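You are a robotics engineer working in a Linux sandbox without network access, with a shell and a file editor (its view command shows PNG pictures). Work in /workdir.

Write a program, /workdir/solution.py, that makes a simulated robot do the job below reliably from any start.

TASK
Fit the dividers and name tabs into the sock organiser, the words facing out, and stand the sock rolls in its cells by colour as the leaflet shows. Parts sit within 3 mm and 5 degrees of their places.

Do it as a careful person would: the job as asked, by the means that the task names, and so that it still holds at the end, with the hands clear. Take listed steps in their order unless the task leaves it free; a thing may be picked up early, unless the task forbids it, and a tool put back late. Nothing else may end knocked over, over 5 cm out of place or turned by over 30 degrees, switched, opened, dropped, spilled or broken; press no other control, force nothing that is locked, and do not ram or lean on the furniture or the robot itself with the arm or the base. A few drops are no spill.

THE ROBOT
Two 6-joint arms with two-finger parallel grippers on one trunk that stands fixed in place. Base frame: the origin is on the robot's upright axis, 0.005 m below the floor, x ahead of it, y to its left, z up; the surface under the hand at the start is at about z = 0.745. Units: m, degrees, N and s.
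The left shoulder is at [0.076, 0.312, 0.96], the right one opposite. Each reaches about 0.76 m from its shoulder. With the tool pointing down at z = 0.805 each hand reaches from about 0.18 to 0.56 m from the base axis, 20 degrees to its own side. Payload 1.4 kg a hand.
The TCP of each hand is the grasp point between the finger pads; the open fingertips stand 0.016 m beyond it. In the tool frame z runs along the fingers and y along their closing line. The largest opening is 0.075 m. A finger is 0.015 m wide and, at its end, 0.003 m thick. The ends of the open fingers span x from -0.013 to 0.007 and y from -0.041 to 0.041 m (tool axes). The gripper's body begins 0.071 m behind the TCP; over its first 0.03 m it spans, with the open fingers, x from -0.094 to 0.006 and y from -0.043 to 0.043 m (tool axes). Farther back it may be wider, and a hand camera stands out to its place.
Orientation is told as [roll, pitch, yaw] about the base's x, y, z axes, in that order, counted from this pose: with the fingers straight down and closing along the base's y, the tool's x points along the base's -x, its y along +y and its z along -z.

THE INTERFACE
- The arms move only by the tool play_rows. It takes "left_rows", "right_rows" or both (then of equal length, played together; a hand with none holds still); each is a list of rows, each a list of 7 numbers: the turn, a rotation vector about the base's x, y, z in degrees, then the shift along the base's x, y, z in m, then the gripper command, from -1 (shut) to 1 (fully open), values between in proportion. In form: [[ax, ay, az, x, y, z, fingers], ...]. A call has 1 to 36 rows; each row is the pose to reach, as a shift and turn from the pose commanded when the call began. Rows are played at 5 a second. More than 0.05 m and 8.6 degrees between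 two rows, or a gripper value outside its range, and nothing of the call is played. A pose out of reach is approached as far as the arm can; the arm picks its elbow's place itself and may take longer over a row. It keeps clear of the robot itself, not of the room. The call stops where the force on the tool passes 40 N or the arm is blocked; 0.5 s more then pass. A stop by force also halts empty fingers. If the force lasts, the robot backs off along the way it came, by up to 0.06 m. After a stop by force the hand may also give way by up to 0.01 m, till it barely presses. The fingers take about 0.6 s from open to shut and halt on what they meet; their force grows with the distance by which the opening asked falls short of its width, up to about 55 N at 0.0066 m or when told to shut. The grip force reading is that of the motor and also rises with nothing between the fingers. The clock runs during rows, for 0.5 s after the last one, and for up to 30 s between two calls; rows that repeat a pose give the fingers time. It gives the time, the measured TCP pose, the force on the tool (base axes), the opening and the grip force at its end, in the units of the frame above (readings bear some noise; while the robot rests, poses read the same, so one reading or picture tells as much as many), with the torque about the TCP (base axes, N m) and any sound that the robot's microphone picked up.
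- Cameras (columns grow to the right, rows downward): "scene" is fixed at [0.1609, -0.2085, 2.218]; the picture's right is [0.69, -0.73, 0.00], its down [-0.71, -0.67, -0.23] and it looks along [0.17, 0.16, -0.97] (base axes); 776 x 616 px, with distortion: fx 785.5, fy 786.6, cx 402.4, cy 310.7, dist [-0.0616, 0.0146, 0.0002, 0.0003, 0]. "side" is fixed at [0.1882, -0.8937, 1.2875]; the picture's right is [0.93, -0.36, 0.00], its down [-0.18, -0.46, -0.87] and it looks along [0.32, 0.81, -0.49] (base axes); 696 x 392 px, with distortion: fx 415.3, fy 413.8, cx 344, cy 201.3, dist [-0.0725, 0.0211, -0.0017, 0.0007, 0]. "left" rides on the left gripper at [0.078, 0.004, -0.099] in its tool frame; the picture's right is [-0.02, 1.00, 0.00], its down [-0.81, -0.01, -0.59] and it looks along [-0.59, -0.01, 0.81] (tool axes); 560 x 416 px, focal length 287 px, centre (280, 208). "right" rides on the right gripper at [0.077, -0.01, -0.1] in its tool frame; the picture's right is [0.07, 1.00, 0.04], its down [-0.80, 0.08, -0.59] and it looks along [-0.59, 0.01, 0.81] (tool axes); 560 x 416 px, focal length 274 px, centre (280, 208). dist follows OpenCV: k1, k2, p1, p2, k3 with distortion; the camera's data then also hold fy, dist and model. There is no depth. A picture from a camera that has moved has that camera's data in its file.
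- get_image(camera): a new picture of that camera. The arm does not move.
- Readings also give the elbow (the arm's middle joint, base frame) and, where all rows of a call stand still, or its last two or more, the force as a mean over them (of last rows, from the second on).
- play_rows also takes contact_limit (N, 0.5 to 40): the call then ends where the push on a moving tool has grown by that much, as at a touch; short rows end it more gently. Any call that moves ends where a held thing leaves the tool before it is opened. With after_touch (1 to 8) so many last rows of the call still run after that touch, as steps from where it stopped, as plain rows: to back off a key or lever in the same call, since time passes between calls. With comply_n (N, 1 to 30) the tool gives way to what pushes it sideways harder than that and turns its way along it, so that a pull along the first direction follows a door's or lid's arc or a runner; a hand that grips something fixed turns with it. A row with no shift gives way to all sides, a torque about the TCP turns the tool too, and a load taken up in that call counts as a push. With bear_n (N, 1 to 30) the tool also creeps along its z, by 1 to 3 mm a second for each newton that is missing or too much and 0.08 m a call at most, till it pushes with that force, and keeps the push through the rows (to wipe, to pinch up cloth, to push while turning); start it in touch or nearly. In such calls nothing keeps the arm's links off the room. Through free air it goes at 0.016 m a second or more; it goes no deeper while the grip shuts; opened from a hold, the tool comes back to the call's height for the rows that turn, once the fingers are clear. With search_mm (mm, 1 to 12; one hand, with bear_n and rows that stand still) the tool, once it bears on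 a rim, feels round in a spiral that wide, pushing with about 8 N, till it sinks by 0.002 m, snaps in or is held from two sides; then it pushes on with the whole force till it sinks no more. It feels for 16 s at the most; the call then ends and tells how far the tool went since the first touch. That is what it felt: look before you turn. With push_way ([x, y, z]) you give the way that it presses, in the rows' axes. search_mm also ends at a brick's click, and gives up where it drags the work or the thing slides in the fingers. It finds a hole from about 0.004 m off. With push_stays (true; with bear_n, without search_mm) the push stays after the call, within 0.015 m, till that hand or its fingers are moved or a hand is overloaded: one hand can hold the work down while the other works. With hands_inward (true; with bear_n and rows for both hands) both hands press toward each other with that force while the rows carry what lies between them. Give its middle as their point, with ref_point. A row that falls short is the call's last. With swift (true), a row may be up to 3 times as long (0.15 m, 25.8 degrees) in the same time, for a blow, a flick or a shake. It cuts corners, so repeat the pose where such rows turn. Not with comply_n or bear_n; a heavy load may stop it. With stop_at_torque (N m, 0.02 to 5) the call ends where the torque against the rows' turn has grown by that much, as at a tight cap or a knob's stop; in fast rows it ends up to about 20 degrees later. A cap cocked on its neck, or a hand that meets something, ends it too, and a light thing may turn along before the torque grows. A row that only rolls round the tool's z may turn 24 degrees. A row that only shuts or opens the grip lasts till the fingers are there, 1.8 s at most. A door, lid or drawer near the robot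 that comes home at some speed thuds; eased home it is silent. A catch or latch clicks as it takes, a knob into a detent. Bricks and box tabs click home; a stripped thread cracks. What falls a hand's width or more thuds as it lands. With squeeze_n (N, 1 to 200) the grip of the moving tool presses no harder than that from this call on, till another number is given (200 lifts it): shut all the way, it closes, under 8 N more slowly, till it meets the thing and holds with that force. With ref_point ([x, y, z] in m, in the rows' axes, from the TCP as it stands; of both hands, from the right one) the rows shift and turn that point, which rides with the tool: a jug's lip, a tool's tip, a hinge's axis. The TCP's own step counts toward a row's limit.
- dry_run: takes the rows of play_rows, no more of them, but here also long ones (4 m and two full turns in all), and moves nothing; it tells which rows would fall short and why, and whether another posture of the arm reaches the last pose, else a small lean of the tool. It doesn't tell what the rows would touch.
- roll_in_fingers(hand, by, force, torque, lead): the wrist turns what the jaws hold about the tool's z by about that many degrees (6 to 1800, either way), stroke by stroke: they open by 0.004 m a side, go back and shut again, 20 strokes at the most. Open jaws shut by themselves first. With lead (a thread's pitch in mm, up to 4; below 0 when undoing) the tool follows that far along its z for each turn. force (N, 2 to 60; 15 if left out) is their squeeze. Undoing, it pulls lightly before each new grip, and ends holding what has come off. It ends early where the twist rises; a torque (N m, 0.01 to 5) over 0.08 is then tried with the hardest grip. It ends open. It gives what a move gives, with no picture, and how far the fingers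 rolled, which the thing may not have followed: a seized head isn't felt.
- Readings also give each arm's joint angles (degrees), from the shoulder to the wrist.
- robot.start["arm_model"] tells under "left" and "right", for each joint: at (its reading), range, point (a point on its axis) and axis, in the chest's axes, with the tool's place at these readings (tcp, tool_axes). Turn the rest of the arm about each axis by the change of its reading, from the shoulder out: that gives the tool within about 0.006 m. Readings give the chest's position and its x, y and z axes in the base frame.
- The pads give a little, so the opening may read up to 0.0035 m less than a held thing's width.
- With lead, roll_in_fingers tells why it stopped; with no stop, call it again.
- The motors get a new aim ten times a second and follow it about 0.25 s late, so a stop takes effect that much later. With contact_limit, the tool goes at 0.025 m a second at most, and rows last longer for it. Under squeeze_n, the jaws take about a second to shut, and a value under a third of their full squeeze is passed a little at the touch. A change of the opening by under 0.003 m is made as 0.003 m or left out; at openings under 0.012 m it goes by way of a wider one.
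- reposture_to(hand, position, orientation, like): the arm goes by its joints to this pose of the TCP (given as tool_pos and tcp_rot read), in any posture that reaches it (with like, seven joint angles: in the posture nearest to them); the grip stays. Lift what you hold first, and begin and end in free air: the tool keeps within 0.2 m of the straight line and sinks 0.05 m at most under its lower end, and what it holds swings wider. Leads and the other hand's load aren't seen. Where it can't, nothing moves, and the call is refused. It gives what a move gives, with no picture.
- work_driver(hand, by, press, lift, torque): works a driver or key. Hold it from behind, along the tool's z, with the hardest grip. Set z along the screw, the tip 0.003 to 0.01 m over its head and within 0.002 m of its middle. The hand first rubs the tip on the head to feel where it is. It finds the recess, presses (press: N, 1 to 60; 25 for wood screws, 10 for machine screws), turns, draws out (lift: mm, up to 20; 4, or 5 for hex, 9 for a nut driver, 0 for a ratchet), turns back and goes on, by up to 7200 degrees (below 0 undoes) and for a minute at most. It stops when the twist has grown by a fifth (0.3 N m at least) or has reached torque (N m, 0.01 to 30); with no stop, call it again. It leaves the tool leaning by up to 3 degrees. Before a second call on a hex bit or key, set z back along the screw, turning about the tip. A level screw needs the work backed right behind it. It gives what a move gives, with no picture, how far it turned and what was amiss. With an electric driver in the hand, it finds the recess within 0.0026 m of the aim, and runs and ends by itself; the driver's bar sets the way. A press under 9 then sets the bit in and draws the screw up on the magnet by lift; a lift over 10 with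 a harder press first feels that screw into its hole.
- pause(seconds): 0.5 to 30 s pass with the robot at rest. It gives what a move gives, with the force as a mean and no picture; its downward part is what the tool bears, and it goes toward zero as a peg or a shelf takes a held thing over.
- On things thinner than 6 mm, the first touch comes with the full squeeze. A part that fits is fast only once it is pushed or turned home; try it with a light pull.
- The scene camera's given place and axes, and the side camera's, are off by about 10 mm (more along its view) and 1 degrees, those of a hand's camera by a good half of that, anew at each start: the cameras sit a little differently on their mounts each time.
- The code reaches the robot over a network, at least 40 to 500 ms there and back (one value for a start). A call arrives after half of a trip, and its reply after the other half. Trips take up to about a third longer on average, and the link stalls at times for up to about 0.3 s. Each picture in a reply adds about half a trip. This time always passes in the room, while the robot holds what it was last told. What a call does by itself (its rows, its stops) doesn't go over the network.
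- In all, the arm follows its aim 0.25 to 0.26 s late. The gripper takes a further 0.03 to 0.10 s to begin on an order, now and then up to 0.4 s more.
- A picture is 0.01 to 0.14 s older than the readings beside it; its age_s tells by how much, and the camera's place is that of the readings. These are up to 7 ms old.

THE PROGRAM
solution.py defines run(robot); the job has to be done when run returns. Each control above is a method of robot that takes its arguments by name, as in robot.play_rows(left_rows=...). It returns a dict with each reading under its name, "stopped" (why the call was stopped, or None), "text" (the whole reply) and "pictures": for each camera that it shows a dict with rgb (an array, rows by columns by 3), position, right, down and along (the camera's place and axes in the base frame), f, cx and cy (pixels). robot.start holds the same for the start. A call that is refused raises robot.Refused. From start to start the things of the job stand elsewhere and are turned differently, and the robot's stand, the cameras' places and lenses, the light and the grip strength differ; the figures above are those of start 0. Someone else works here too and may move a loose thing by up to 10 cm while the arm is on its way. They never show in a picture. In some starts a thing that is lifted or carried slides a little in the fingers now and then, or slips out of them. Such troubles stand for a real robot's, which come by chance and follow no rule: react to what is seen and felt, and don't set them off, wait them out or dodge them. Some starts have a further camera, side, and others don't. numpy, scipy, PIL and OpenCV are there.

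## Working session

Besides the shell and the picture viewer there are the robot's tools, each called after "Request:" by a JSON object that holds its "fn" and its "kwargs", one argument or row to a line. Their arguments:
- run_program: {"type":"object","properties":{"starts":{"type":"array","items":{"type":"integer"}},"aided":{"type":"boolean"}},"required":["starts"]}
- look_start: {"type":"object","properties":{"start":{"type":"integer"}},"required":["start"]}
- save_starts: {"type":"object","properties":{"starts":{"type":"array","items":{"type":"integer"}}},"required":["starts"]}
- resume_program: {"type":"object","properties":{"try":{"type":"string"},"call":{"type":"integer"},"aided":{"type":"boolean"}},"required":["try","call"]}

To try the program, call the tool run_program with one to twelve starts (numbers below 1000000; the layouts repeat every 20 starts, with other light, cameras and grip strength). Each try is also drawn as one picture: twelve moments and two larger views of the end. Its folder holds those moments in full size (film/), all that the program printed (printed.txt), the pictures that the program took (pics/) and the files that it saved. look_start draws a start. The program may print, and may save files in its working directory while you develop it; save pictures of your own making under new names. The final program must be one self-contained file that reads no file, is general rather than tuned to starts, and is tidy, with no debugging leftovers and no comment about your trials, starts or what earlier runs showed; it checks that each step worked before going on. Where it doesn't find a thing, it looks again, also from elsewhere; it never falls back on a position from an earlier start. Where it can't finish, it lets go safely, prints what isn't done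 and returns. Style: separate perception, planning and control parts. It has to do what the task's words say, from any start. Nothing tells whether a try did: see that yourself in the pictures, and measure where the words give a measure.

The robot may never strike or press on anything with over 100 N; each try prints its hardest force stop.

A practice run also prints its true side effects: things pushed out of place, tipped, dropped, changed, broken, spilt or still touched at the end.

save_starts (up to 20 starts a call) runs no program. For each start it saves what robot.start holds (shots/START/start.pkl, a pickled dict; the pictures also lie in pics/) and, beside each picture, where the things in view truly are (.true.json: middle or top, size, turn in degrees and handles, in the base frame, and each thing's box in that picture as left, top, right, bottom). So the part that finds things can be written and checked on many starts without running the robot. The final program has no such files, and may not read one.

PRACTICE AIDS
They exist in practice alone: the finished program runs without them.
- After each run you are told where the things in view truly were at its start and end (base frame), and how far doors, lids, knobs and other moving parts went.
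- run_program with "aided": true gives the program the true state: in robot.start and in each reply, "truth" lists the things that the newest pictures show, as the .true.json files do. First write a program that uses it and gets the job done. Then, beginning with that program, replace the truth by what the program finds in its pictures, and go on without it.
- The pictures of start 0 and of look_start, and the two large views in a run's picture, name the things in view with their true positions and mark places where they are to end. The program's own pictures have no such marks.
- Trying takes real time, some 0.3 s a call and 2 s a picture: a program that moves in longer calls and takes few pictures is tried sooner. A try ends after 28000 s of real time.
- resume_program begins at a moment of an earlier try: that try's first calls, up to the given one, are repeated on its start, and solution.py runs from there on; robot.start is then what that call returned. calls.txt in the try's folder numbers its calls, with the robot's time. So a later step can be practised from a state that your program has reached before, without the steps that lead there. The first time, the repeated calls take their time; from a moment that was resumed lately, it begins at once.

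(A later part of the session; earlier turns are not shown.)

```bash
cd /workdir && sed -n 1,460p solution.py
```

```text
import contextlib
import functools
import itertools
from dataclasses import dataclass

import cv2
import numpy as np
from scipy import ndimage
from scipy.optimize import linear_sum_assignment
from scipy.sparse.csgraph import dijkstra
from scipy.spatial import ConvexHull, cKDTree
from scipy.spatial.transform import Rotation

# =============================================================================
# Geometry: poses are 4 x 4 matrices, lengths are metres, angles are radians
# =============================================================================

MM = 0.001
DEG = np.pi / 180
X, Y, Z = np.eye(3)
TOOL_DOWN = np.diag([-1.0, 1.0, -1.0])
CHANCE = np.random.default_rng(0)


def rot(vector):
    """Rotation matrix (or matrices) of a rotation vector."""
    return Rotation.from_rotvec(np.array(vector, float).reshape(-1, 3)).as_matrix().reshape(np.shape(vector) + (3,))


def rotvec(matrix):
    return Rotation.from_matrix(np.array(matrix).reshape(-1, 3, 3)).as_rotvec().reshape(np.shape(matrix)[:-1])


def unit(v):
    return v / np.maximum(np.linalg.norm(v, axis=-1, keepdims=True), 1e-12)


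def pose(position=(0, 0, 0), rotation=None):
    rotation = np.eye(3) if rotation is None else np.asarray(rotation)
    position = np.asarray(position, float)
    out = np.zeros(np.broadcast_shapes(position.shape[:-1], rotation.shape[:-2]) + (4, 4))
    out[..., :3, :3], out[..., :3, 3], out[..., 3, 3] = rotation, position, 1
    return out


def inv(t):
    back = np.swapaxes(t[..., :3, :3], -1, -2)
    return pose(-(back @ t[..., :3, 3:])[..., 0], back)


def apply(t, points):
    return np.asarray(points) @ t[:3, :3].T + t[:3, 3]


def carried(poses, points):
    """The points as each of many poses places them."""
    return points @ np.swapaxes(poses[..., :3, :3], -1, -2) + poses[..., None, :3, 3]


def shifted(t, by):
    return pose(t[..., :3, 3] + by, t[..., :3, :3])


def nudged(t, step):
    """The pose after a small shift and turn, both in its own axes."""
    return t @ pose(step[..., :3], rot(step[..., 3:]))


def between(a, b):
    """The step that nudges pose a to pose b."""
    d = inv(a) @ b
    return np.concatenate([d[..., :3, 3], rotvec(d[..., :3, :3])], axis=-1)


def gap(a, b):
    """Distance and angle between two poses."""
    d = between(a, b)
    return np.linalg.norm(d[..., :3], axis=-1), np.linalg.norm(d[..., 3:], axis=-1)


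def blend(a, b, fractions):
    """Poses on the straight way from a to b."""
    return nudged(a, np.asarray(fractions, float)[..., None] * between(a, b))


def heading(t):
    return np.arctan2(t[..., 1, 0], t[..., 0, 0])


def level(x, y, z, yaw):
    return pose((x, y, z), rot(Z * yaw))


def directions(count):
    """Unit vectors spread evenly over the sphere."""
    z, around = 1 - (2 * np.arange(count) + 1) / count, np.arange(count) * np.pi * (3 - np.sqrt(5))
    return np.c_[np.sqrt(1 - z * z) * np.cos(around), np.sqrt(1 - z * z) * np.sin(around), z]


def turn_onto(a, b):
    """The least rotation that brings direction a to direction b."""
    axis = np.cross(a, b) + 1e-9 * X
    return rot(unit(axis) * np.arctan2(np.linalg.norm(axis, axis=-1), np.sum(a * b, axis=-1))[..., None])


def spun(turns, step, span=360):
    """The rotations, each turned about the vertical in steps of so many degrees."""
    return (rot(np.arange(0, span, step)[:, None, None] * DEG * Z) @ turns).reshape(-1, 3, 3)


def lattice(xs, ys, zs):
    return np.stack(np.meshgrid(xs, ys, zs, indexing="ij"), axis=-1).reshape(-1, 3)


class Kinematics:
    """One arm's chain. Its joints are counted: swing, shoulder, elbow, wrist pitch, wrist lean, roll."""

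    READ = [0, 1, 3, 4, 5, 6]
    SQUARE = np.radians([0, 0, 90, 90, 90, 0])
    AXES = np.array([Z, Y, Y, Y, X, Z])

    def __init__(self, start, side):
        model = start["arm_model"][side]
        chest = pose(start["chest position"], np.array(start["chest axes"]).T)
        points, axes = np.array(model["point"])[self.READ], unit(np.array(model["axis"])[self.READ])
        moved, joints, signs = chest, [], []
        turns = self.SQUARE - np.radians(model["at"])[self.READ]
        for point, axis, nominal, turn in zip(points, axes, self.AXES, turns):
            joints.append(apply(moved, point))
            signs.append(np.sign(moved[:3, :3] @ axis @ nominal))
            moved = moved @ pose(point, rot(axis * turn)) @ pose(-point)
        self.signs = np.array(signs)
        self.limits = np.sort((np.radians(model["range"])[self.READ] - self.SQUARE[:, None]) * self.signs[:, None])
        joints = np.array(joints + [apply(moved, model["tcp"])])
        joints[:, 1] = joints[0, 1]
        joints[4, 0], joints[5, 2] = joints[5, 0], joints[4, 2]
        self.foot = joints[0]
        self.links = np.diff(joints, axis=0)

    def from_reading(self, degrees):
        return (np.radians(degrees)[self.READ] - self.SQUARE) * self.signs

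    def frames(self, q):
        """The frame after each joint, then the tool's; q may be a stack of joint vectors."""
        q = np.asarray(q)
        out, t = [], pose(self.foot)
        for j in range(6):
            t = t @ pose(rotation=rot(q[..., j, None] * self.AXES[j]))
            out.append(t)
            t = t @ pose(self.links[j])
        return out + [t @ pose(rotation=TOOL_DOWN)]

    def forward(self, q):
        return self.frames(q)[-1]

    def inverse(self, tool):
        """Elbow-up joints for tool poses, and whether the arm is long enough."""
        turn = tool[..., :3, :3] @ TOOL_DOWN
        wrist = tool[..., :3, 3] - turn @ self.links[5] - self.foot
        swing = np.arctan2(wrist[..., 1], wrist[..., 0])
        m = rot(-swing[..., None] * Z) @ turn
        pitch = np.arctan2(m[..., 0, 2], m[..., 2, 2])
        lean = -np.arcsin(np.clip(m[..., 1, 2], -1, 1))
        roll = np.arctan2(m[..., 1, 0], m[..., 1, 1])
        first, upper, fore, drop = (link[2] + 1j * link[0] for link in self.links[:4])
        span = wrist[..., 2] + 1j * np.hypot(wrist[..., 0], wrist[..., 1]) - first - drop * np.exp(1j * pitch)
        cosine = (abs(span) ** 2 - abs(upper) ** 2 - abs(fore) ** 2) / (2 * abs(upper) * abs(fore))
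        bend = np.arccos(np.clip(cosine, -1, 1))
        elbow = bend - np.angle(fore / upper)
        shoulder = np.angle(span / (upper + fore * np.exp(1j * elbow)))
        q = np.stack([swing, shoulder, elbow, pitch - shoulder - elbow, lean, roll], axis=-1)
        return q, cosine < 1

    def bend(self, q):
        """The elbow's angle from full stretch."""
        return q[..., 2] + np.arctan2(self.links[2, 0], self.links[2, 2])

    def room(self, q):
        """The angle left to the nearest joint limit, or (counted at a third) to full stretch."""
        to_limit = np.minimum(q - self.limits[:, 0], self.limits[:, 1] - q).min(axis=-1)
        return np.minimum(to_limit, self.bend(q) / 3)


def block(xs, ys, zs):
    """Corners of a box, from its bounds in millimetres."""
    return np.array(list(itertools.product(xs, ys, zs)), float) * MM


def prism(outline, axis, bounds):
    """Corners of a flat outline drawn out along an axis, from millimetres."""
    return np.array([np.insert(np.array(p, float), axis, b) for p in outline for b in bounds]) * MM


class Shape:
    """A rigid body of convex pieces, with points sampled along its sharp edges unless it is only a rough likeness."""

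    SPACING = 1.0 * MM
    OUTLOOKS = directions(500)
    WOBBLE = 0.0

    def __init__(self, pieces, rough=False):
        self.pieces = pieces
        hulls = [ConvexHull(p) for p in pieces]
        self.planes = [np.unique(h.equations.round(6), axis=0) for h in hulls]
        self.bounds = np.array([(p.min(axis=0), p.max(axis=0)) for p in pieces])
        self.corners = np.concatenate(pieces)
        self.radius = np.linalg.norm(self.corners, axis=1).max()
        self.faces = np.concatenate([h.points[h.simplices] for h in hulls])
        self.points = self.tangents = np.zeros((0, 3))
        if not rough:
            self._sample_edges([line for h in hulls for line in self._creases(h)])

    @staticmethod
    def _creases(hull):
        for i, neighbours in enumerate(hull.neighbors):
            for j in neighbours:
                if j > i and hull.equations[i, :3] @ hull.equations[j, :3] < 0.95:
                    yield hull.points[np.intersect1d(hull.simplices[i], hull.simplices[j])]

    def _sample_edges(self, lines):
        points, tangents = [], []
        for a, b in lines:
            n = round(np.linalg.norm(b - a) / self.SPACING)
            if n >= 2:
                points.append(a + (np.arange(n)[:, None] + 0.5) / n * (b - a))
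                tangents.append(np.tile(unit(b - a), (n, 1)))
        points, tangents = np.concatenate(points), np.concatenate(tangents)
        u = unit(np.cross(tangents, (0.37, 0.59, 0.72)))
        v = np.cross(tangents, u)
        around = np.array([self.distance(points + 0.15 * MM * (np.cos(a) * u + np.sin(a) * v), MM) < 0
                           for a in np.arange(16) * np.pi / 8 + 0.1]).sum(axis=0)
        sharp = (around != 8) & (around != 16)
        self.points, self.tangents = points[sharp], tangents[sharp]

    def edges(self, eye):
        """The points and tangents of the edges that an eye could see."""
        return self.points, self.tangents

    @functools.cache
    def skin(self, spacing):
        """Points that cover the surface."""
        points = []
        for a, b, c in self.faces:
            n = int(max(np.linalg.norm([b - a, c - b, a - c], axis=1)) / spacing * 2) + 2
            i, j = np.triu_indices(n)
            points.append(a + (i[:, None] * (c - b) + j[:, None] * (b - a)) / (n - 1))
        points = np.concatenate([self.corners, self.points] + points)
        tree, free = cKDTree(points), np.ones(len(points), bool)
        for k in range(len(points)):
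            if free[k]:
                free[tree.query_ball_point(points[k], 0.8 * spacing)] = False
                free[k] = True
        return points[free]

    def core(self):
        """Points within the body."""
        rng = np.random.default_rng(0)
        return np.concatenate([rng.dirichlet(np.full(len(piece), 2 / len(piece)), 100) @ piece
                               for piece in self.pieces])

    @functools.cache
    def aspect(self, index, count=48):
        """A few edge points, their tangents and as many surface points, as seen from one of the usual directions."""
        toward = self.OUTLOOKS[index]
        skin = self.skin(0.003)
        skin = skin[~self.hides(toward, skin)]
        skin = skin[np.random.default_rng(0).permutation(len(skin))[np.arange(count) % len(skin)]] * 0.85
        points, tangents = self.edges(toward)
        seen = np.flatnonzero(~self.hides(toward, points))
        run = np.cumsum(np.linalg.norm(np.cross(tangents[seen], toward), axis=1))
        pick = seen[np.searchsorted(run, (np.arange(count) + 0.5) / count * run[-1])]
        return np.array([points[pick], tangents[pick], skin])

    def distance(self, points, limit):
        """How far points lie outside the body (negative inside), told up to a limit."""
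        out = np.full(len(points), limit)
        near = np.flatnonzero(np.all((points > self.bounds[:, 0].min(axis=0) - limit)
                                     & (points < self.bounds[:, 1].max(axis=0) + limit), axis=1))
        close = points[near]
        for planes, (low, high) in zip(self.planes, self.bounds) if len(near) else ():
            hit = near[np.all((close > low - limit) & (close < high + limit), axis=1)]
            if len(hit):
                out[hit] = np.minimum(out[hit], (points[hit] @ planes[:, :3].T + planes[:, 3]).max(axis=1))
        return out

    def travel(self, a, b):
        """How far the body's farthest corner goes from one pose to another."""
        return np.linalg.norm(apply(a, self.corners) - apply(b, self.corners), axis=1).max()

    def hides(self, eye, points):
        """Which points the body hides from an eye."""
        rays = points - eye
        reach = 1 - 0.6 * MM / np.linalg.norm(rays, axis=1)
        hidden = np.zeros(len(points), bool)
        for planes in self.planes:
            rate = planes[:, :3] @ rays.T
            rate[rate == 0] = 1e-12
            at = -(planes[:, :3] @ eye + planes[:, 3] + 0.02 * MM)[:, None] / rate
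            enter = np.where(rate < 0, at, 0).max(axis=0)
            hidden |= enter < np.minimum(np.where(rate > 0, at, 1).min(axis=0), reach)
        return hidden


class Drum(Shape):
    """A cylinder about z with chamfered ends and a slightly uneven outline, from millimetres."""

    WOBBLE = 1.0 * MM

    def __init__(self, radius, height, end_radius, side_height):
        angles = np.arange(32) * np.pi / 16
        rings = [(r, s * h / 2) for r, h in ((radius, side_height), (end_radius, height)) for s in (-1, 1)]
        super().__init__([np.array([(r * np.cos(a), r * np.sin(a), z) for r, z in rings for a in angles]) * MM])
        self.side = lattice([radius], [0], np.arange(-side_height / 2, side_height / 2)) * MM

    def edges(self, eye):
        aside = np.arccos(min(self.side[0, 0] / max(np.hypot(eye[0], eye[1]), MM), 1))
        lines = [self.side @ rot(Z * (np.arctan2(eye[1], eye[0]) + s * aside)).T for s in (-1, 1)]
        return (np.concatenate([self.points] + lines),
                np.concatenate([self.tangents, np.tile(Z, (2 * len(self.side), 1))]))


@dataclass(eq=False)
class Thing:
    kind: str
    shape: Shape
    pose: np.ndarray
    colour: str = ""
    found: bool = True
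    tint: complex = 0j

    def __str__(self):
        return f"{self.colour} {self.kind}".strip()


# =============================================================================
# Perception: models of the things and of the robot, in the tray's frame
# =============================================================================

TABLE = -6 * MM
PITCH = 67.0
ROW_GAPS = (-PITCH, 0.0, PITCH)
COLUMN_GAPS = (-PITCH / 2, PITCH / 2)
RACKS = (-165, -207, -249, -291, -333)
POSTS = ((-85, -390), (0, -390), (85, -390))


def tray_shape():
    pieces = [block((-158.4, 158.4), (-423.5, 423.5), (-5, 0))]
    for s in (-1, 1):
        pieces += [block((s * 158.4, s * 165), (-430, 430), (-5, 4.6)),
                   block((-158.4, 158.4), (s * 423.5, s * 430), (-5, 4.6))]
        pieces += [block((x - 9.8, x + 9.8), (y + s * 3.7, y + s * 11.7), (0, 15.8)) for y in RACKS for x in (-40, 40)]
    return Shape(pieces + [block((x - 3.9, x + 3.9), (y - 19.7, y + 19.7), (0, 25.7)) for x, y in POSTS])


def organiser_shape():
    pieces = [block((-131.5, 131.5), (-98, 98), (0, 8))]
    for s in (-1, 1):
        pieces += [block((s * 131.5, s * 139.5), (-106, 106), (0, 52)),
                   block((-131.5, 131.5), (s * 98, s * 106), (0, 52))]
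        for k in (-1, 1):
            rib = [(k * 3, 8), (k * 7, 8), (k * 7, 51), (k * 5.7, 51), (k * 3, 45)]
            pieces += [prism([(x + a, z) for a, z in rib], 1, (s * 93.2, s * 98)) for x in ROW_GAPS]
            pieces += [prism([(y + a, z) for a, z in rib], 0, (s * 126.7, s * 131.5)) for y in COLUMN_GAPS]
    return Shape(pieces)


def divider_shape(length, notches, opening):
    """A board along x whose notches open upward (1) or downward (-1)."""
    def panel(a, b, way):
        outline = [(a, 0), (b, 0), (b, 19.5), (b - 2.5, 22), (a + 2.5, 22), (a, 19.5)]
        return prism([(x, z * way) for x, z in outline], 1, (-2.5, 2.5))

    ends = [-length / 2] + [x + s * 3 for x in notches for s in (-1, 1)] + [length / 2]
    return Shape([panel(ends[0], ends[-1], -opening)] + [panel(a, b, opening) for a, b in zip(ends[::2], ends[1::2])])


def tab_shape():
    """A clip along x whose longer leg, with the word, is on the side of -y."""
    def leg(side, end):
        outline = [(4.55, 8.3), (7.5, 8.3), (7.5, end), (6.7, end), (4.55, end + 3)]
        return prism([(side * y, z) for y, z in outline], 0, (-18, 18))

    return Shape([block((-18, 18), (-7.5, 7.5), (8.3, 14)), leg(-1, -14), leg(1, -6)])


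TRAY = tray_shape()
ORGANISER = organiser_shape()
SHORT_DIVIDER = divider_shape(193, COLUMN_GAPS, 1)
LONG_DIVIDER = divider_shape(260, ROW_GAPS, -1)
TAB = tab_shape()
ROLL = Drum(25, 62, 20, 53)


def covers(thing, point, margin=0.0):
    """Whether a point lies within a thing's bounds, as seen from above."""
    return np.all(np.abs(apply(inv(thing.pose), point))[:2] < thing.shape.corners.max(axis=0)[:2] + margin)


def spiral_marks():
    """Points on a roll's ends, and the way that its winding runs there."""
    turns = rot(np.arange(40)[:, None] * np.pi / 20 * Z)
    points = carried(pose(rotation=turns), lattice([6, 9, 12, 15], [0], [-31, 31]) * MM).reshape(-1, 3)
    return points, unit(np.cross(Z, points))


def letter_marks(side, heights):
    """Points on one of a tab's faces, and the way that the upright strokes of a word would run there."""
    points = lattice(np.arange(-12, 13), [side * 7.5], heights) * MM
    return points, np.tile(Z, (len(points), 1))


SPIRAL = spiral_marks()
BLANK = tuple(map(np.concatenate, zip(letter_marks(-1, np.arange(6, 11)), letter_marks(1, np.arange(-3, 11)))))


def finger_shape(side):
    """A finger in the tool's axes with its pad at y = 0."""
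    sections = [(16, -4, 6.5, 2.8), (1, -19, 7.5, 4.3), (-9, -27.5, 7.5, 6), (-24, -41.5, 8, 11), (-40, -63, 8, 18),
                (-51, -93, 9, 22), (-71, -94, 10, 26)]
    rings = np.array([[(x, side * y, z) for x in (back, front) for y in (0, thick)]
                      for z, back, front, thick in sections])
    return Shape([np.concatenate(pair) * MM for pair in zip(rings, rings[1:])], rough=True)


WIDEST = 0.075
FINGERS = {side: finger_shape(side) for side in (-1, 1)}
PALM = Shape([block((-94, 10), (-46, 46), (-95, -71)), block((-95, -70), (-18, 18), (-132, -95)),
              Drum(31, 110, 28, 104).corners[::4] + (-0.044, 0, -0.15)], rough=True)
LENS = Shape([block((-13, 13), (-13, 13), (-24, 2))], rough=True)
SHELF = Shape([block((-100, 163), (-425, 425), (825, 893))], rough=True)


def hand_parts(tool, opening):
    fingers = [Thing("finger", FINGERS[s], tool @ pose(Y * s * opening / 2)) for s in (-1, 1)]
    return fingers + [Thing("palm", PALM, tool)]


def arm_parts(frames, camera):
    """Rough bodies of an arm's links and of its camera, from the frames of its joints."""
    def limb(a, b, radius):
        ball = unit(np.array([p for p in itertools.product((-1, 0, 1), repeat=3) if any(p)])) * radius
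        return np.concatenate([a + ball, b + ball])

    at = [f[:3, 3] for f in frames]
    limbs = [limb(at[0] - 0.05 * Z, at[1], 0.05),
             limb(at[1], at[2], 0.05),
             limb(at[2], apply(frames[2], (0.06, 0, 0.06)), 0.05),
             limb(apply(frames[2], (0.06, 0, 0.06)), at[3], 0.042),
             limb(at[3], apply(frames[3], (0.07, 0, -0.074)), 0.048),
             limb(apply(frames[6], (-0.03, 0, -0.13)), camera[:3, 3], 0.007)]
    return [Thing("arm", Shape(limbs, rough=True), pose()), Thing("camera", LENS, camera)]


class View:
    """One picture, with its camera's lens and pose and the parts of the robot that may stand in its way."""

    DIRECTIONS = 12
    EIGHTHS = np.arange(256, dtype=np.float32) / 8
```

```bash
cd /workdir && sed -n 461,900p solution.py
```

```text
    def __init__(self, picture):
        self.rgb = np.ascontiguousarray(picture["rgb"], dtype=np.uint8)
        self.size = np.array(self.rgb.shape[1::-1])
        self.focal = np.array([picture["f"], picture.get("fy", picture["f"])], float)
        self.centre = np.array([picture["cx"], picture["cy"]]) - 0.5
        self.dist = np.array(picture.get("dist", np.zeros(5)), float)
        axes = np.array([picture["right"], picture["down"], picture["along"]]).T
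        self.told = pose(picture["position"], rot(rotvec(axes)))
        self.pose = self.told
        self.blocked = np.zeros(self.rgb.shape[:2], np.uint8)
        self.burnt = cv2.erode((self.rgb.min(axis=2) > 244).astype(np.uint8), disc(2))
        self.tones = cv2.GaussianBlur(np.sqrt(self.rgb.astype(np.float32) + 20) * 24, (0, 0), 0.7)
        steps = np.linalg.norm(self.tones[::3, 2:] - self.tones[::3, :-2], axis=2) / 2
        self.grain = max(float(np.median(steps)), 0.6)

    def pixels(self, local):
        """Picture places of points given in the camera's axes."""
        depth = np.maximum(local[..., 2], 0.01)
        x, y = local[..., 0] / depth, local[..., 1] / depth
        if self.dist.any():
            k1, k2, p1, p2, k3 = self.dist
            r = np.minimum(x * x + y * y, 2.0)
            scale = 1 + r * (k1 + r * (k2 + r * k3))
            x, y = (x * scale + 2 * p1 * x * y + p2 * (r + 2 * x * x),
                    y * scale + 2 * p2 * x * y + p1 * (r + 2 * y * y))
        return np.stack([x, y], axis=-1) * self.focal + self.centre

    def project(self, points):
        return self.pixels(apply(inv(self.pose), points))

    def onto(self, pixels, height):
        """Where the rays through pixels meet a level plane."""
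        lens = np.array([[self.focal[0], 0, self.centre[0]], [0, self.focal[1], self.centre[1]], [0, 0, 1]])
        flat = cv2.undistortPoints(np.array(pixels, float).reshape(-1, 1, 2), lens, self.dist)[:, 0]
        rays = np.c_[flat, np.ones(len(flat))] @ self.pose[:3, :3].T
        return self.pose[:3, 3] + rays * ((height - self.pose[2, 3]) / np.minimum(rays[:, 2], -1e-3))[:, None]

    def shows(self, pixels, border=3):
        inside = np.all((pixels >= border) & (pixels <= self.size - 1 - border), axis=-1)
        at = np.clip(np.rint(pixels), 0, self.size - 1).astype(int)
        return inside & (self.blocked[at[..., 1], at[..., 0]] == 0)

    def sample(self, image, pixels):
        flat = pixels.reshape(len(pixels), -1, 2).astype(np.float32)
        values = cv2.remap(image, flat, None, cv2.INTER_LINEAR, borderMode=cv2.BORDER_REPLICATE)
        return values.reshape(pixels.shape[:-1] + image.shape[2:])

    def silhouette(self, things, grow=0):
        mask = np.zeros(self.rgb.shape[:2], np.uint8)
        for thing in things:
            for piece in thing.shape.pieces:
                local = apply(inv(self.pose) @ thing.pose, piece)
                if local[:, 2].max() > 0.02:
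                    corners = np.rint(np.clip(self.pixels(local), -4000, 4000) * 8).astype(np.int32)
                    cv2.fillConvexPoly(mask, cv2.convexHull(corners), 1, shift=3)
        return cv2.dilate(mask, disc(grow)) if grow else mask

    @classmethod
    def bins(cls, along):
        return np.rint(np.arctan2(along[..., 0], -along[..., 1]) / np.pi * cls.DIRECTIONS).astype(int) % cls.DIRECTIONS

    def oddness(self):
        """How much (0 to 1) each pixel's colour, whatever its brightness, differs from its surroundings."""
        ratio = np.log((cv2.GaussianBlur(self.rgb, (0, 0), 0.7) + np.float32(12))
                       / (cv2.medianBlur(self.rgb, 75) + np.float32(12)))
        return np.tanh(ratio.std(axis=2) / 0.115)

    def edge_maps(self):
        """For each direction of a normal, every pixel's distance to the nearest such edge, in eighths of a pixel."""
        smooth = cv2.GaussianBlur(self.tones, (0, 0), 0.7)
        gx, gy = (cv2.Sobel(smooth, cv2.CV_32F, *order) / 8 for order in ((1, 0), (0, 1)))
        xx, xy, yy = (gx * gx).sum(axis=2), (gx * gy).sum(axis=2), (gy * gy).sum(axis=2)
        angle, strength = np.arctan2(2 * xy, xx - yy) / 2, np.sqrt(xx + yy) / self.grain * 50
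        edges = cv2.Canny((strength * np.cos(angle)).astype(np.int16), (strength * np.sin(angle)).astype(np.int16),
                          90, 170, L2gradient=True) > 0
        bins = np.rint(angle / np.pi * self.DIRECTIONS * 2).astype(np.int16)
        others = (~edges | ((bins - 2 * k + 2) % (2 * self.DIRECTIONS) > 4) for k in range(self.DIRECTIONS))
        return np.array([cv2.convertScaleAbs(cv2.distanceTransform(mask.astype(np.uint8), cv2.DIST_L2, 3), alpha=8)
                         for mask in others])


def disc(radius):
    return cv2.getStructuringElement(cv2.MORPH_ELLIPSE, (2 * radius + 1, 2 * radius + 1))


class Sighting:
    """The edges of one thing that one view should show where it isn't overexposed, and the edges found beside them."""

    def __init__(self, view, thing, others, spacing=3.0, marks=None):
        self.view, self.thing = view, thing
        eye = apply(inv(thing.pose), view.pose[:3, 3])
        self.points, self.tangents = marks or thing.shape.edges(eye)
        self.wobble = thing.shape.WOBBLE * view.focal[0] / max(np.linalg.norm(eye), 0.1)
        local, pixels, along = self.seen_from(inv(view.pose) @ thing.pose)
        thinned = np.arange(len(local)) * 0.618034 % 1 < np.linalg.norm(along, axis=1) / spacing
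        index = np.flatnonzero(view.shows(pixels) & (local[:, 2] > 0.03) & thinned)
        index = index[view.burnt[tuple(np.rint(pixels[index, ::-1]).astype(int).T)] == 0]
        for other in dict.fromkeys([thing, *others]):
            if len(index):
                extent = view.project(apply(other.pose, other.shape.corners))
                behind = np.all((pixels[index] > extent.min(axis=0) - 2)
                                & (pixels[index] < extent.max(axis=0) + 2), axis=1)
                if behind.any():
                    back = inv(other.pose)
                    behind[behind] = other.shape.hides(apply(back, view.pose[:3, 3]),
                                                       apply(back @ thing.pose, self.points[index[behind]]))
                    index = index[~behind]
        self.points, self.tangents = self.points[index], self.tangents[index]

    def __len__(self):
        return len(self.points)

    def seen_from(self, relative, every=1):
        """Camera points, pixels and the edges' run in the picture, for one or many poses of the thing in the camera."""
        turn = np.swapaxes(relative[..., :3, :3], -1, -2)
        local = self.points[::every] @ turn + relative[..., None, :3, 3]
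        pixels = self.view.pixels(local)
        return local, pixels, self.view.pixels(local + self.tangents[::every] @ turn * Shape.SPACING) - pixels

    def agreement(self, relative, blur, most=160):
        """How well (0 to 1) the edges lie on like edges of the picture, for each of many poses."""
        _, pixels, along = self.seen_from(relative, len(self) // most + 1)
        at = np.clip(np.rint(pixels), 0, self.view.size - 1).astype(int)
        near = (1 / (1 + (View.EIGHTHS / blur) ** 2))[self.view.edge_maps[View.bins(along), at[..., 1], at[..., 0]]]
        return np.where(self.view.shows(pixels), near, 0.3).mean(axis=-1)

    def measure(self, radius):
        """Finds the strongest steps of colour across each edge point."""
        view = self.view
        _, self.origins, along = self.seen_from(inv(view.pose) @ self.thing.pose)
        along = unit(along)
        self.normals = along[:, ::-1] * (1, -1)
        offsets = np.arange(-radius - 1.5, radius + 1.6, 0.5)
        line = self.origins[:, None] + offsets[:, None] * self.normals[:, None]
        profile = sum(view.sample(view.tones, line + k * along[:, None]) for k in (-1.3, 0, 1.3)) / 3
        step = np.linalg.norm(profile[:, 3:] - profile[:, :-3], axis=2) / 1.5 / view.grain
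        before, here, after = step[:, :-2], step[:, 1:-1], step[:, 2:]
        peaks = np.where((here >= before) & (here > after) & (here > 1.6), here, 0)
        places = offsets[2:-3] + 0.25 + 0.25 * (before - after) / np.minimum(before - 2 * here + after, -1e-6)
        best = np.argsort(-peaks, axis=1)[:, :3]
        self.offsets = np.take_along_axis(places, best, axis=1)
        strength = np.take_along_axis(peaks, best, axis=1)
        self.quality = strength ** 2 / (strength ** 2 + 16)

    def residuals(self, spread):
        """Pixel misses, their weights, and how they change with the camera's pose and with the thing's."""
        relative = inv(self.view.pose) @ self.thing.pose
        local = apply(relative, self.points)
        misses = ((self.view.pixels(local) - self.origins) * self.normals).sum(axis=1)[:, None] - self.offsets
        weights = self.quality / (1 + (misses / spread) ** 2) ** 2
        pick = np.arange(len(self)), weights.argmax(axis=1)
        across = self.normals * self.view.focal / local[:, 2:]
        pull = np.c_[across, -(across * local[:, :2]).sum(axis=1) / local[:, 2]]
        own = pull @ relative[:3, :3]
        return misses[pick], weights[pick], -np.c_[pull, np.cross(local, pull)], np.c_[own, np.cross(self.points, own)]


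def spread(x, y, z, about_x, about_y, about_z):
    """A pose's covariance in its own axes, from deviations in millimetres and degrees."""
    return np.diag(np.square([x * MM, y * MM, z * MM, about_x * DEG, about_y * DEG, about_z * DEG]))


def carried_over(covariance, t):
    """From one pose's covariance, that of a second pose which is fixed at t in the first."""
    turn, lever = t[:3, :3].T, np.cross(t[:3, 3], np.eye(3))
    change = np.block([[turn, turn @ lever], [0 * turn, turn]])
    return change @ covariance @ change.T


@dataclass
class Fit:
    CLUTTER = 0.35

    covariance: dict
    matches: dict

    def _weights(self, subject):
        return np.concatenate([[0.0]] + [w for pair, w in self.matches.items() if subject is None or subject in pair])

    def expected(self, subject=None):
        return len(self._weights(subject))

    def support(self, subject=None):
        """The share of the expected edge points that were found, and their number."""
        return self._weights(subject).mean(), self._weights(subject).sum()

    def merit(self, subject=None):
        """How many more edge points were found than clutter would give."""
        return (self._weights(subject) - self.CLUTTER).sum()

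    def rank(self, discount=0.0):
        """For choosing among poses of one thing. A view's points err together: the root of their number counts."""
        return sum(((1 - discount) * w.mean() - self.CLUTTER) * np.sqrt(len(w)) for w in self.matches.values())


def refine(priors, pairs, scenery, radii=(4, 2, 1.5), spacing=3.0):
    """Moves the views and things in priors ({subject: (mean pose, covariance)}) till the edges of the pairs fit."""
    slots = {subject: slice(6 * k, 6 * k + 6) for k, subject in enumerate(priors)}
    size = 6 * len(slots)
    for radius in radii:
        sightings = [s for s in (Sighting(view, thing, scenery, spacing) for view, thing in pairs) if len(s)]
        for s in sightings:
            s.measure(round(2 * np.hypot(radius, s.wobble)) / 2)
        for width in np.array([1, 0.8, 0.6, 0.5, 0.5]) * radius + 0.25:
            normal, slope, matches = np.zeros((size, size)), np.zeros(size), {}
            for subject, (mean, covariance) in priors.items():
                weight = np.linalg.inv(covariance)
                normal[slots[subject], slots[subject]] = weight
                slope[slots[subject]] = weight @ between(mean, subject.pose)
            for s in sightings:
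                misses, weights, *changes = s.residuals(np.hypot(width, s.wobble))
                matches[s.view, s.thing] = weights
                jacobian = np.zeros((len(s), size))
                for subject, change in zip((s.view, s.thing), changes):
                    if subject in slots:
                        jacobian[:, slots[subject]] = change
                weighted = jacobian.T * weights / (width ** 2 + s.wobble ** 2)
                normal += weighted @ jacobian
                slope += weighted @ misses
            step = -np.linalg.solve(normal, slope)
            for subject, slot in slots.items():
                subject.pose = nudged(subject.pose, step[slot])
    covariance = np.linalg.inv(normal)
    return Fit({subject: covariance[slot, slot] for subject, slot in slots.items()}, matches)


def search(subject, guesses, jitter, sightings, blurs, keep=4):
    """The few best of many guessed poses of a view or thing, improved by shaking them ever less."""
    root = np.linalg.cholesky(jitter)
    sightings = [s for s in sightings if len(s)]
    total = sum(map(len, sightings))

    def score(poses, blur):
        return sum((len(s) * s.agreement(inv(poses) @ s.thing.pose if s.view is subject else inv(s.view.pose) @ poses,
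                                         blur, 1 + 200 * len(s) // total)
                    for s in sightings), np.zeros(poses.shape[:-2]))

    scores = np.concatenate([score(guesses[k:k + 1000], blurs[0]) for k in range(0, len(guesses), 1000)])
    best = guesses[np.argsort(-scores)[:10 * keep]]
    for blur, count in zip(blurs, np.geomspace(8 * keep, keep, len(blurs)).round().astype(int)):
        for _ in range(2):
            steps = CHANCE.normal(size=(len(best), 24, 6)) @ root.T * blur / blurs[0]
            steps[:, 0] = 0
            brood = nudged(best[:, None], steps)
            scores = score(brood, blur)
            best = brood[np.arange(len(best)), scores.argmax(axis=1)]
        best = best[np.argsort(-scores.max(axis=1))[:count]]
    return best


class Chart:
    """A view's evidence for unknown things, on a level plane, where sliding a shape over the table is a mere shift.

    Its layers tell the nearness of unexplained edges for each direction, and lastly how oddly coloured each spot is.
    """

    CELL, HEIGHT = 1.5 * MM, 0.02
    CORNER, CELLS = np.array([-0.4, -0.8]), np.array([620, 1070])

    def __init__(self, view, known):
        self.view, self.eye = view, view.pose[:3, 3]
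        spots = lattice(*(a + np.arange(n) * self.CELL for a, n in zip(self.CORNER, self.CELLS)), [self.HEIGHT])
        spots = apply(inv(view.pose), spots).reshape(*self.CELLS, 3).astype(np.float32)
        pixels = view.pixels(spots).astype(np.float32)
        shown = view.shows(pixels)
        miss = 8 * np.maximum(np.float32(2 * MM * view.focal[0]) / np.maximum(spots[..., 2], 0.1), 1.2)
        nearness = (1 / (1 + (view.sample(edges, pixels) / miss) ** 2) for edges in self._unexplained(known))
        layers = itertools.chain((near - 0.7 * (cv2.blur(near, (27, 27)) - 0.2) for near in nearness),
                                 [view.sample(view.oddness, pixels)])
        self.layers = np.array([np.where(shown, cv2.convertScaleAbs(np.maximum(layer, 0), alpha=255), np.uint8(90))
                                for layer in layers])

    def _unexplained(self, known):
        explained = np.zeros(self.view.edge_maps.shape, np.uint8)
        for thing in known:
            _, pixels, along = Sighting(self.view, thing, known, 1).seen_from(inv(self.view.pose) @ thing.pose)
            columns, rows = np.rint(pixels).astype(int).T
            explained[(View.bins(along) + np.arange(-1, 2)[:, None]) % View.DIRECTIONS, rows, columns] = 3 * 8
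        return np.maximum(self.view.edge_maps, [cv2.dilate(layer, disc(2)) for layer in explained])

    def _address(self, points):
        rays = points - self.eye
        spots = self.eye[:2] + rays[..., :2] * (self.HEIGHT - self.eye[2]) / np.minimum(rays[..., 2:], -MM)
        cells = np.rint(np.clip((spots - self.CORNER) / self.CELL, 0, self.CELLS - 1))
        return (cells @ (self.CELLS[1], 1)).astype(np.int32)

    def sweep(self, shape, turns, places, colourful=False):
        """How well a shape fits, for each of many rotations (rows) at each of many nearby places (columns)."""
        centre = places.mean(axis=0)
        outlooks = ((self.eye - centre) @ turns @ Shape.OUTLOOKS.T).argmax(axis=1)
        aspects = np.array([shape.aspect(int(index)) for index in outlooks])
        points, tangents, skin = np.moveaxis(aspects @ np.swapaxes(turns, 1, 2)[:, None], 1, 0)
        layers = View.bins(self.view.project(centre + points + tangents * MM) - self.view.project(centre + points))
        probes = self._address(centre + points) + (layers * self.layers[0].size).astype(np.int32)
        if colourful:
            probes = np.hstack([probes, self._address(centre + skin[:, ::3]) + View.DIRECTIONS * self.layers[0].size])
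        shifts, which = np.unique(self._address(places) - self._address(centre), return_inverse=True)
        sums = [self.layers.take(some[..., None] + shifts, mode="clip").sum(axis=1, dtype=np.uint16)
                for some in np.array_split(probes, len(probes) * len(shifts) // 20000 + 1)]
        return np.concatenate(sums)[:, which] / np.float32(255 * probes.shape[1])


PLAUSIBLE = 0.42
TRAY_COLOUR = (1, 0.86, 0.78)
WOOD = (30, 0.45)
TINTS = {"red sock roll": (356, 0.6), "pink sock roll": (335, 0.35), "yellow sock roll": (40, 0.63),
         "white sock roll": (0, 0.1), "teal sock roll": (194, 0.46), "blue sock roll": (231, 0.48),
         "orange name tab": (21, 0.66), "yellow name tab": (38, 0.63), "green name tab": (119, 0.4)}


def locate_fixed_camera(view, tray):
    """Finds the tray in a fixed camera's picture and sets that camera's pose in the tray's frame; gives the support."""
    usual = Thing("tray", TRAY, level(0.45, 0.02, 0.745, 0))
    grid = lattice(np.arange(-0.16, 0.16, 0.008), np.arange(-0.2, 0.2, 0.008), np.arange(-15, 16, 1.5) * DEG)
    places, results = usual.pose @ pose(grid * (1, 1, 0), rot(grid * Z)), []
    sightings = [Sighting(view, usual, [], 4)]
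    for place in search(usual, places, spread(3, 3, 8, 0.1, 0.1, 0.5), sightings, (4, 2.5, 1.5), 8):
        view.pose = inv(place) @ view.told
        fit = refine({view: (view.pose, spread(25, 25, 25, 1, 1, 1))}, [(view, tray)], [], (4, 2.5, 1.5, 1), 2)
        results.append((fit.support()[0], view.pose))
    support, view.pose = max(results, key=lambda result: result[0])
    return support


def find_slid(thing, view, scenery):
    """The pose in which an overview shows the tray or the organiser; an unexpected one has to fit clearly better."""
    near, far = (Thing(thing.kind, thing.shape, thing.pose) for _ in range(2))
    others = [other for other in scenery if other is not thing]
    fits = {near: refine({near: (thing.pose, spread(0.5, 0.5, 0.01, 0.001, 0.001, 0.2))},
                         [(view, near)], others, (4, 2.5, 1.5)),
            far: follow(far, [view], others, spread(50, 50, 0.01, 0.001, 0.001, 1.6 / thing.shape.radius), 40000)}
    best = far if fits[far].rank(0.04) > fits[near].rank() else near
    return best.pose if fits[best].support()[0] > PLAUSIBLE and fits[best].merit() > 15 else thing.pose


def locate_hand_camera(view, covariance, landmarks, scenery):
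    """Corrects a view's expected pose by the things whose places are known."""
    def fit_from(guess):
        view.pose = guess
        pairs = [(view, thing) for thing in landmarks]
        return refine({view: (expected, 4 * covariance)}, pairs, scenery, (4, 2.5, 1.5, 1), 4), view.pose

    expected, doubt = view.pose, np.sqrt(np.diag(covariance))
    sightings = [Sighting(view, thing, scenery, 6) for thing in landmarks]
    results = [fit_from(expected)]
    if results[0][0].support()[0] < 0.5 or (doubt[:3].max() / 0.2 + doubt[3:].max()) * view.focal[0] > 2.5:
        steps = CHANCE.multivariate_normal(np.zeros(6), 3 * covariance, 5000)
        results += map(fit_from, search(view, nudged(expected, steps), covariance / 9, sightings, (6, 4, 2.5, 1.5), 3))
    fit, view.pose = max(results, key=lambda result: result[0].support()[0])
    return fit


def follow(thing, views, scenery, doubt, count=1500):
    """Finds a thing near the pose in which it is expected."""
    def fit_from(guess):
        thing.pose = guess
        return refine({thing: (expected, doubt)}, [(view, thing) for view in views], scenery, (4, 2.5, 1.5)), thing.pose

    expected = thing.pose
    steps = CHANCE.multivariate_normal(np.zeros(6), doubt, count)
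    jitter = doubt / 9 * (1500 / count) ** 0.5
    guesses = search(thing, nudged(expected, steps), jitter,
                     [Sighting(view, thing, scenery) for view in views], (5, 3, 1.5), 3)
    fit, thing.pose = max(map(fit_from, [expected, *guesses]), key=lambda result: result[0].rank())
    return fit


def texture(thing, views, scenery, marks):
    """How well (0 to 1) the views show like edges at the marks on a thing; unseen marks count as a toss-up."""
    sightings = [s for s in (Sighting(view, thing, scenery, 2, marks) for view in views) if len(s)]
    found = sum(len(s) * s.agreement(inv(s.view.pose) @ thing.pose, np.hypot(1.5, s.wobble)) for s in sightings)
    return (found + 2) / (sum(map(len, sightings)) + 5)


def colours(thing, view, scenery, points):
    """The colours that a view shows at points on a thing, less those that are overexposed."""
    seen = Sighting(view, thing, scenery, 1, (points, np.ones_like(points)))
    rgb = view.sample(view.rgb, view.project(apply(thing.pose, seen.points))) if len(seen) else np.zeros((0, 3))
    return np.vstack([(99, 99, 99), rgb[rgb.max(axis=1) < 250]])


def tint(thing, views, scenery):
    """A thing's colour, judged against the tray's, as a complex number: hue is its angle, saturation its length."""
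    tray, floor = Thing("tray", TRAY, pose()), lattice(np.arange(-145, 150, 15), np.arange(-405, 410, 15), [0]) * MM
    rgb = np.concatenate([colours(thing, view, scenery, thing.shape.skin(0.002))
                          / np.median(colours(tray, view, scenery, floor), axis=0) for view in views])
    hue, saturation, _ = cv2.cvtColor((rgb[None] * TRAY_COLOUR).astype(np.float32), cv2.COLOR_RGB2HSV)[0].T
    vivid = (saturation * np.exp(1j * hue * DEG))[saturation >= np.median(saturation)]
    return complex(np.median(vivid.real), np.median(vivid.imag))


def off_colour(seen, parts):
    """How far a seen tint is from the one that each of some parts should have."""
    hue, saturation = np.transpose([TINTS.get(str(part), WOOD) for part in parts])
    return abs(seen - saturation * np.exp(1j * hue * DEG))


def credence(thing, views, scenery, fit):
    """How sure (0 to 1) a fit is; PLAUSIBLE lies between what true parts and what clutter give."""
    share = fit.support()[0]
    if thing.shape is ROLL:
        return (share + texture(thing, views, scenery, SPIRAL)) / 2
    if thing.shape is TAB:
        facing = [view for view in views if abs(unit(apply(inv(thing.pose), view.pose[:3, 3]))[1]) > 0.35]
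        return share - max(texture(thing, facing, scenery, BLANK) - 0.3, 0) / 2
    return share


@dataclass
class Doubt:
    """How far a thing may be from its expected pose: ever wider covariances; each has to fit better by the margin."""
    steps: list
    margin: float


UNTOUCHED = Doubt([spread(1.5, 1.5, 0.5, 0.4, 0.4, 1.5), spread(7, 7, 1, 2, 2, 10)], 0.08)
IN_HAND = Doubt([spread(1, 0.7, 1, 0.7, 1, 0.7), spread(10, 0.7, 8, 1, 15, 1), spread(35, 2, 15, 5, 40, 5)], 0.07)
LET_GO = Doubt([spread(2, 2, 0.3, 0.25, 0.25, 1.5), spread(4, 4, 8, 8, 8, 8)], 0.17)


def track(thing, views, scenery, doubt, tool=None, enough=0.85):
    """Follows a thing within a doubt, given in level axes or in those of the tool that has it; gives the credence.

    A wider step is tried unless the credence is enough. Poses that reach into the tray or the organiser count less.
    """
    expected, results, margin = thing.pose, [], max(doubt.margin, 0.16 * (thing.shape is ROLL))
    frame = pose(expected[:3, 3]) if tool is None else tool
    for step, covariance in enumerate(doubt.steps):
        thing.pose = expected
        fit = follow(thing, views, scenery, carried_over(covariance, inv(frame) @ expected), 500 * 5 ** step)
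        rank = fit.rank(margin * step + intrusion(thing, scenery) / 0.01)
        results.append((rank, credence(thing, views, scenery, fit), thing.pose))
        _, trust, thing.pose = max(results, key=lambda result: result[0])
        if trust > (PLAUSIBLE + 0.08 if step else enough):
            break
    return trust
```

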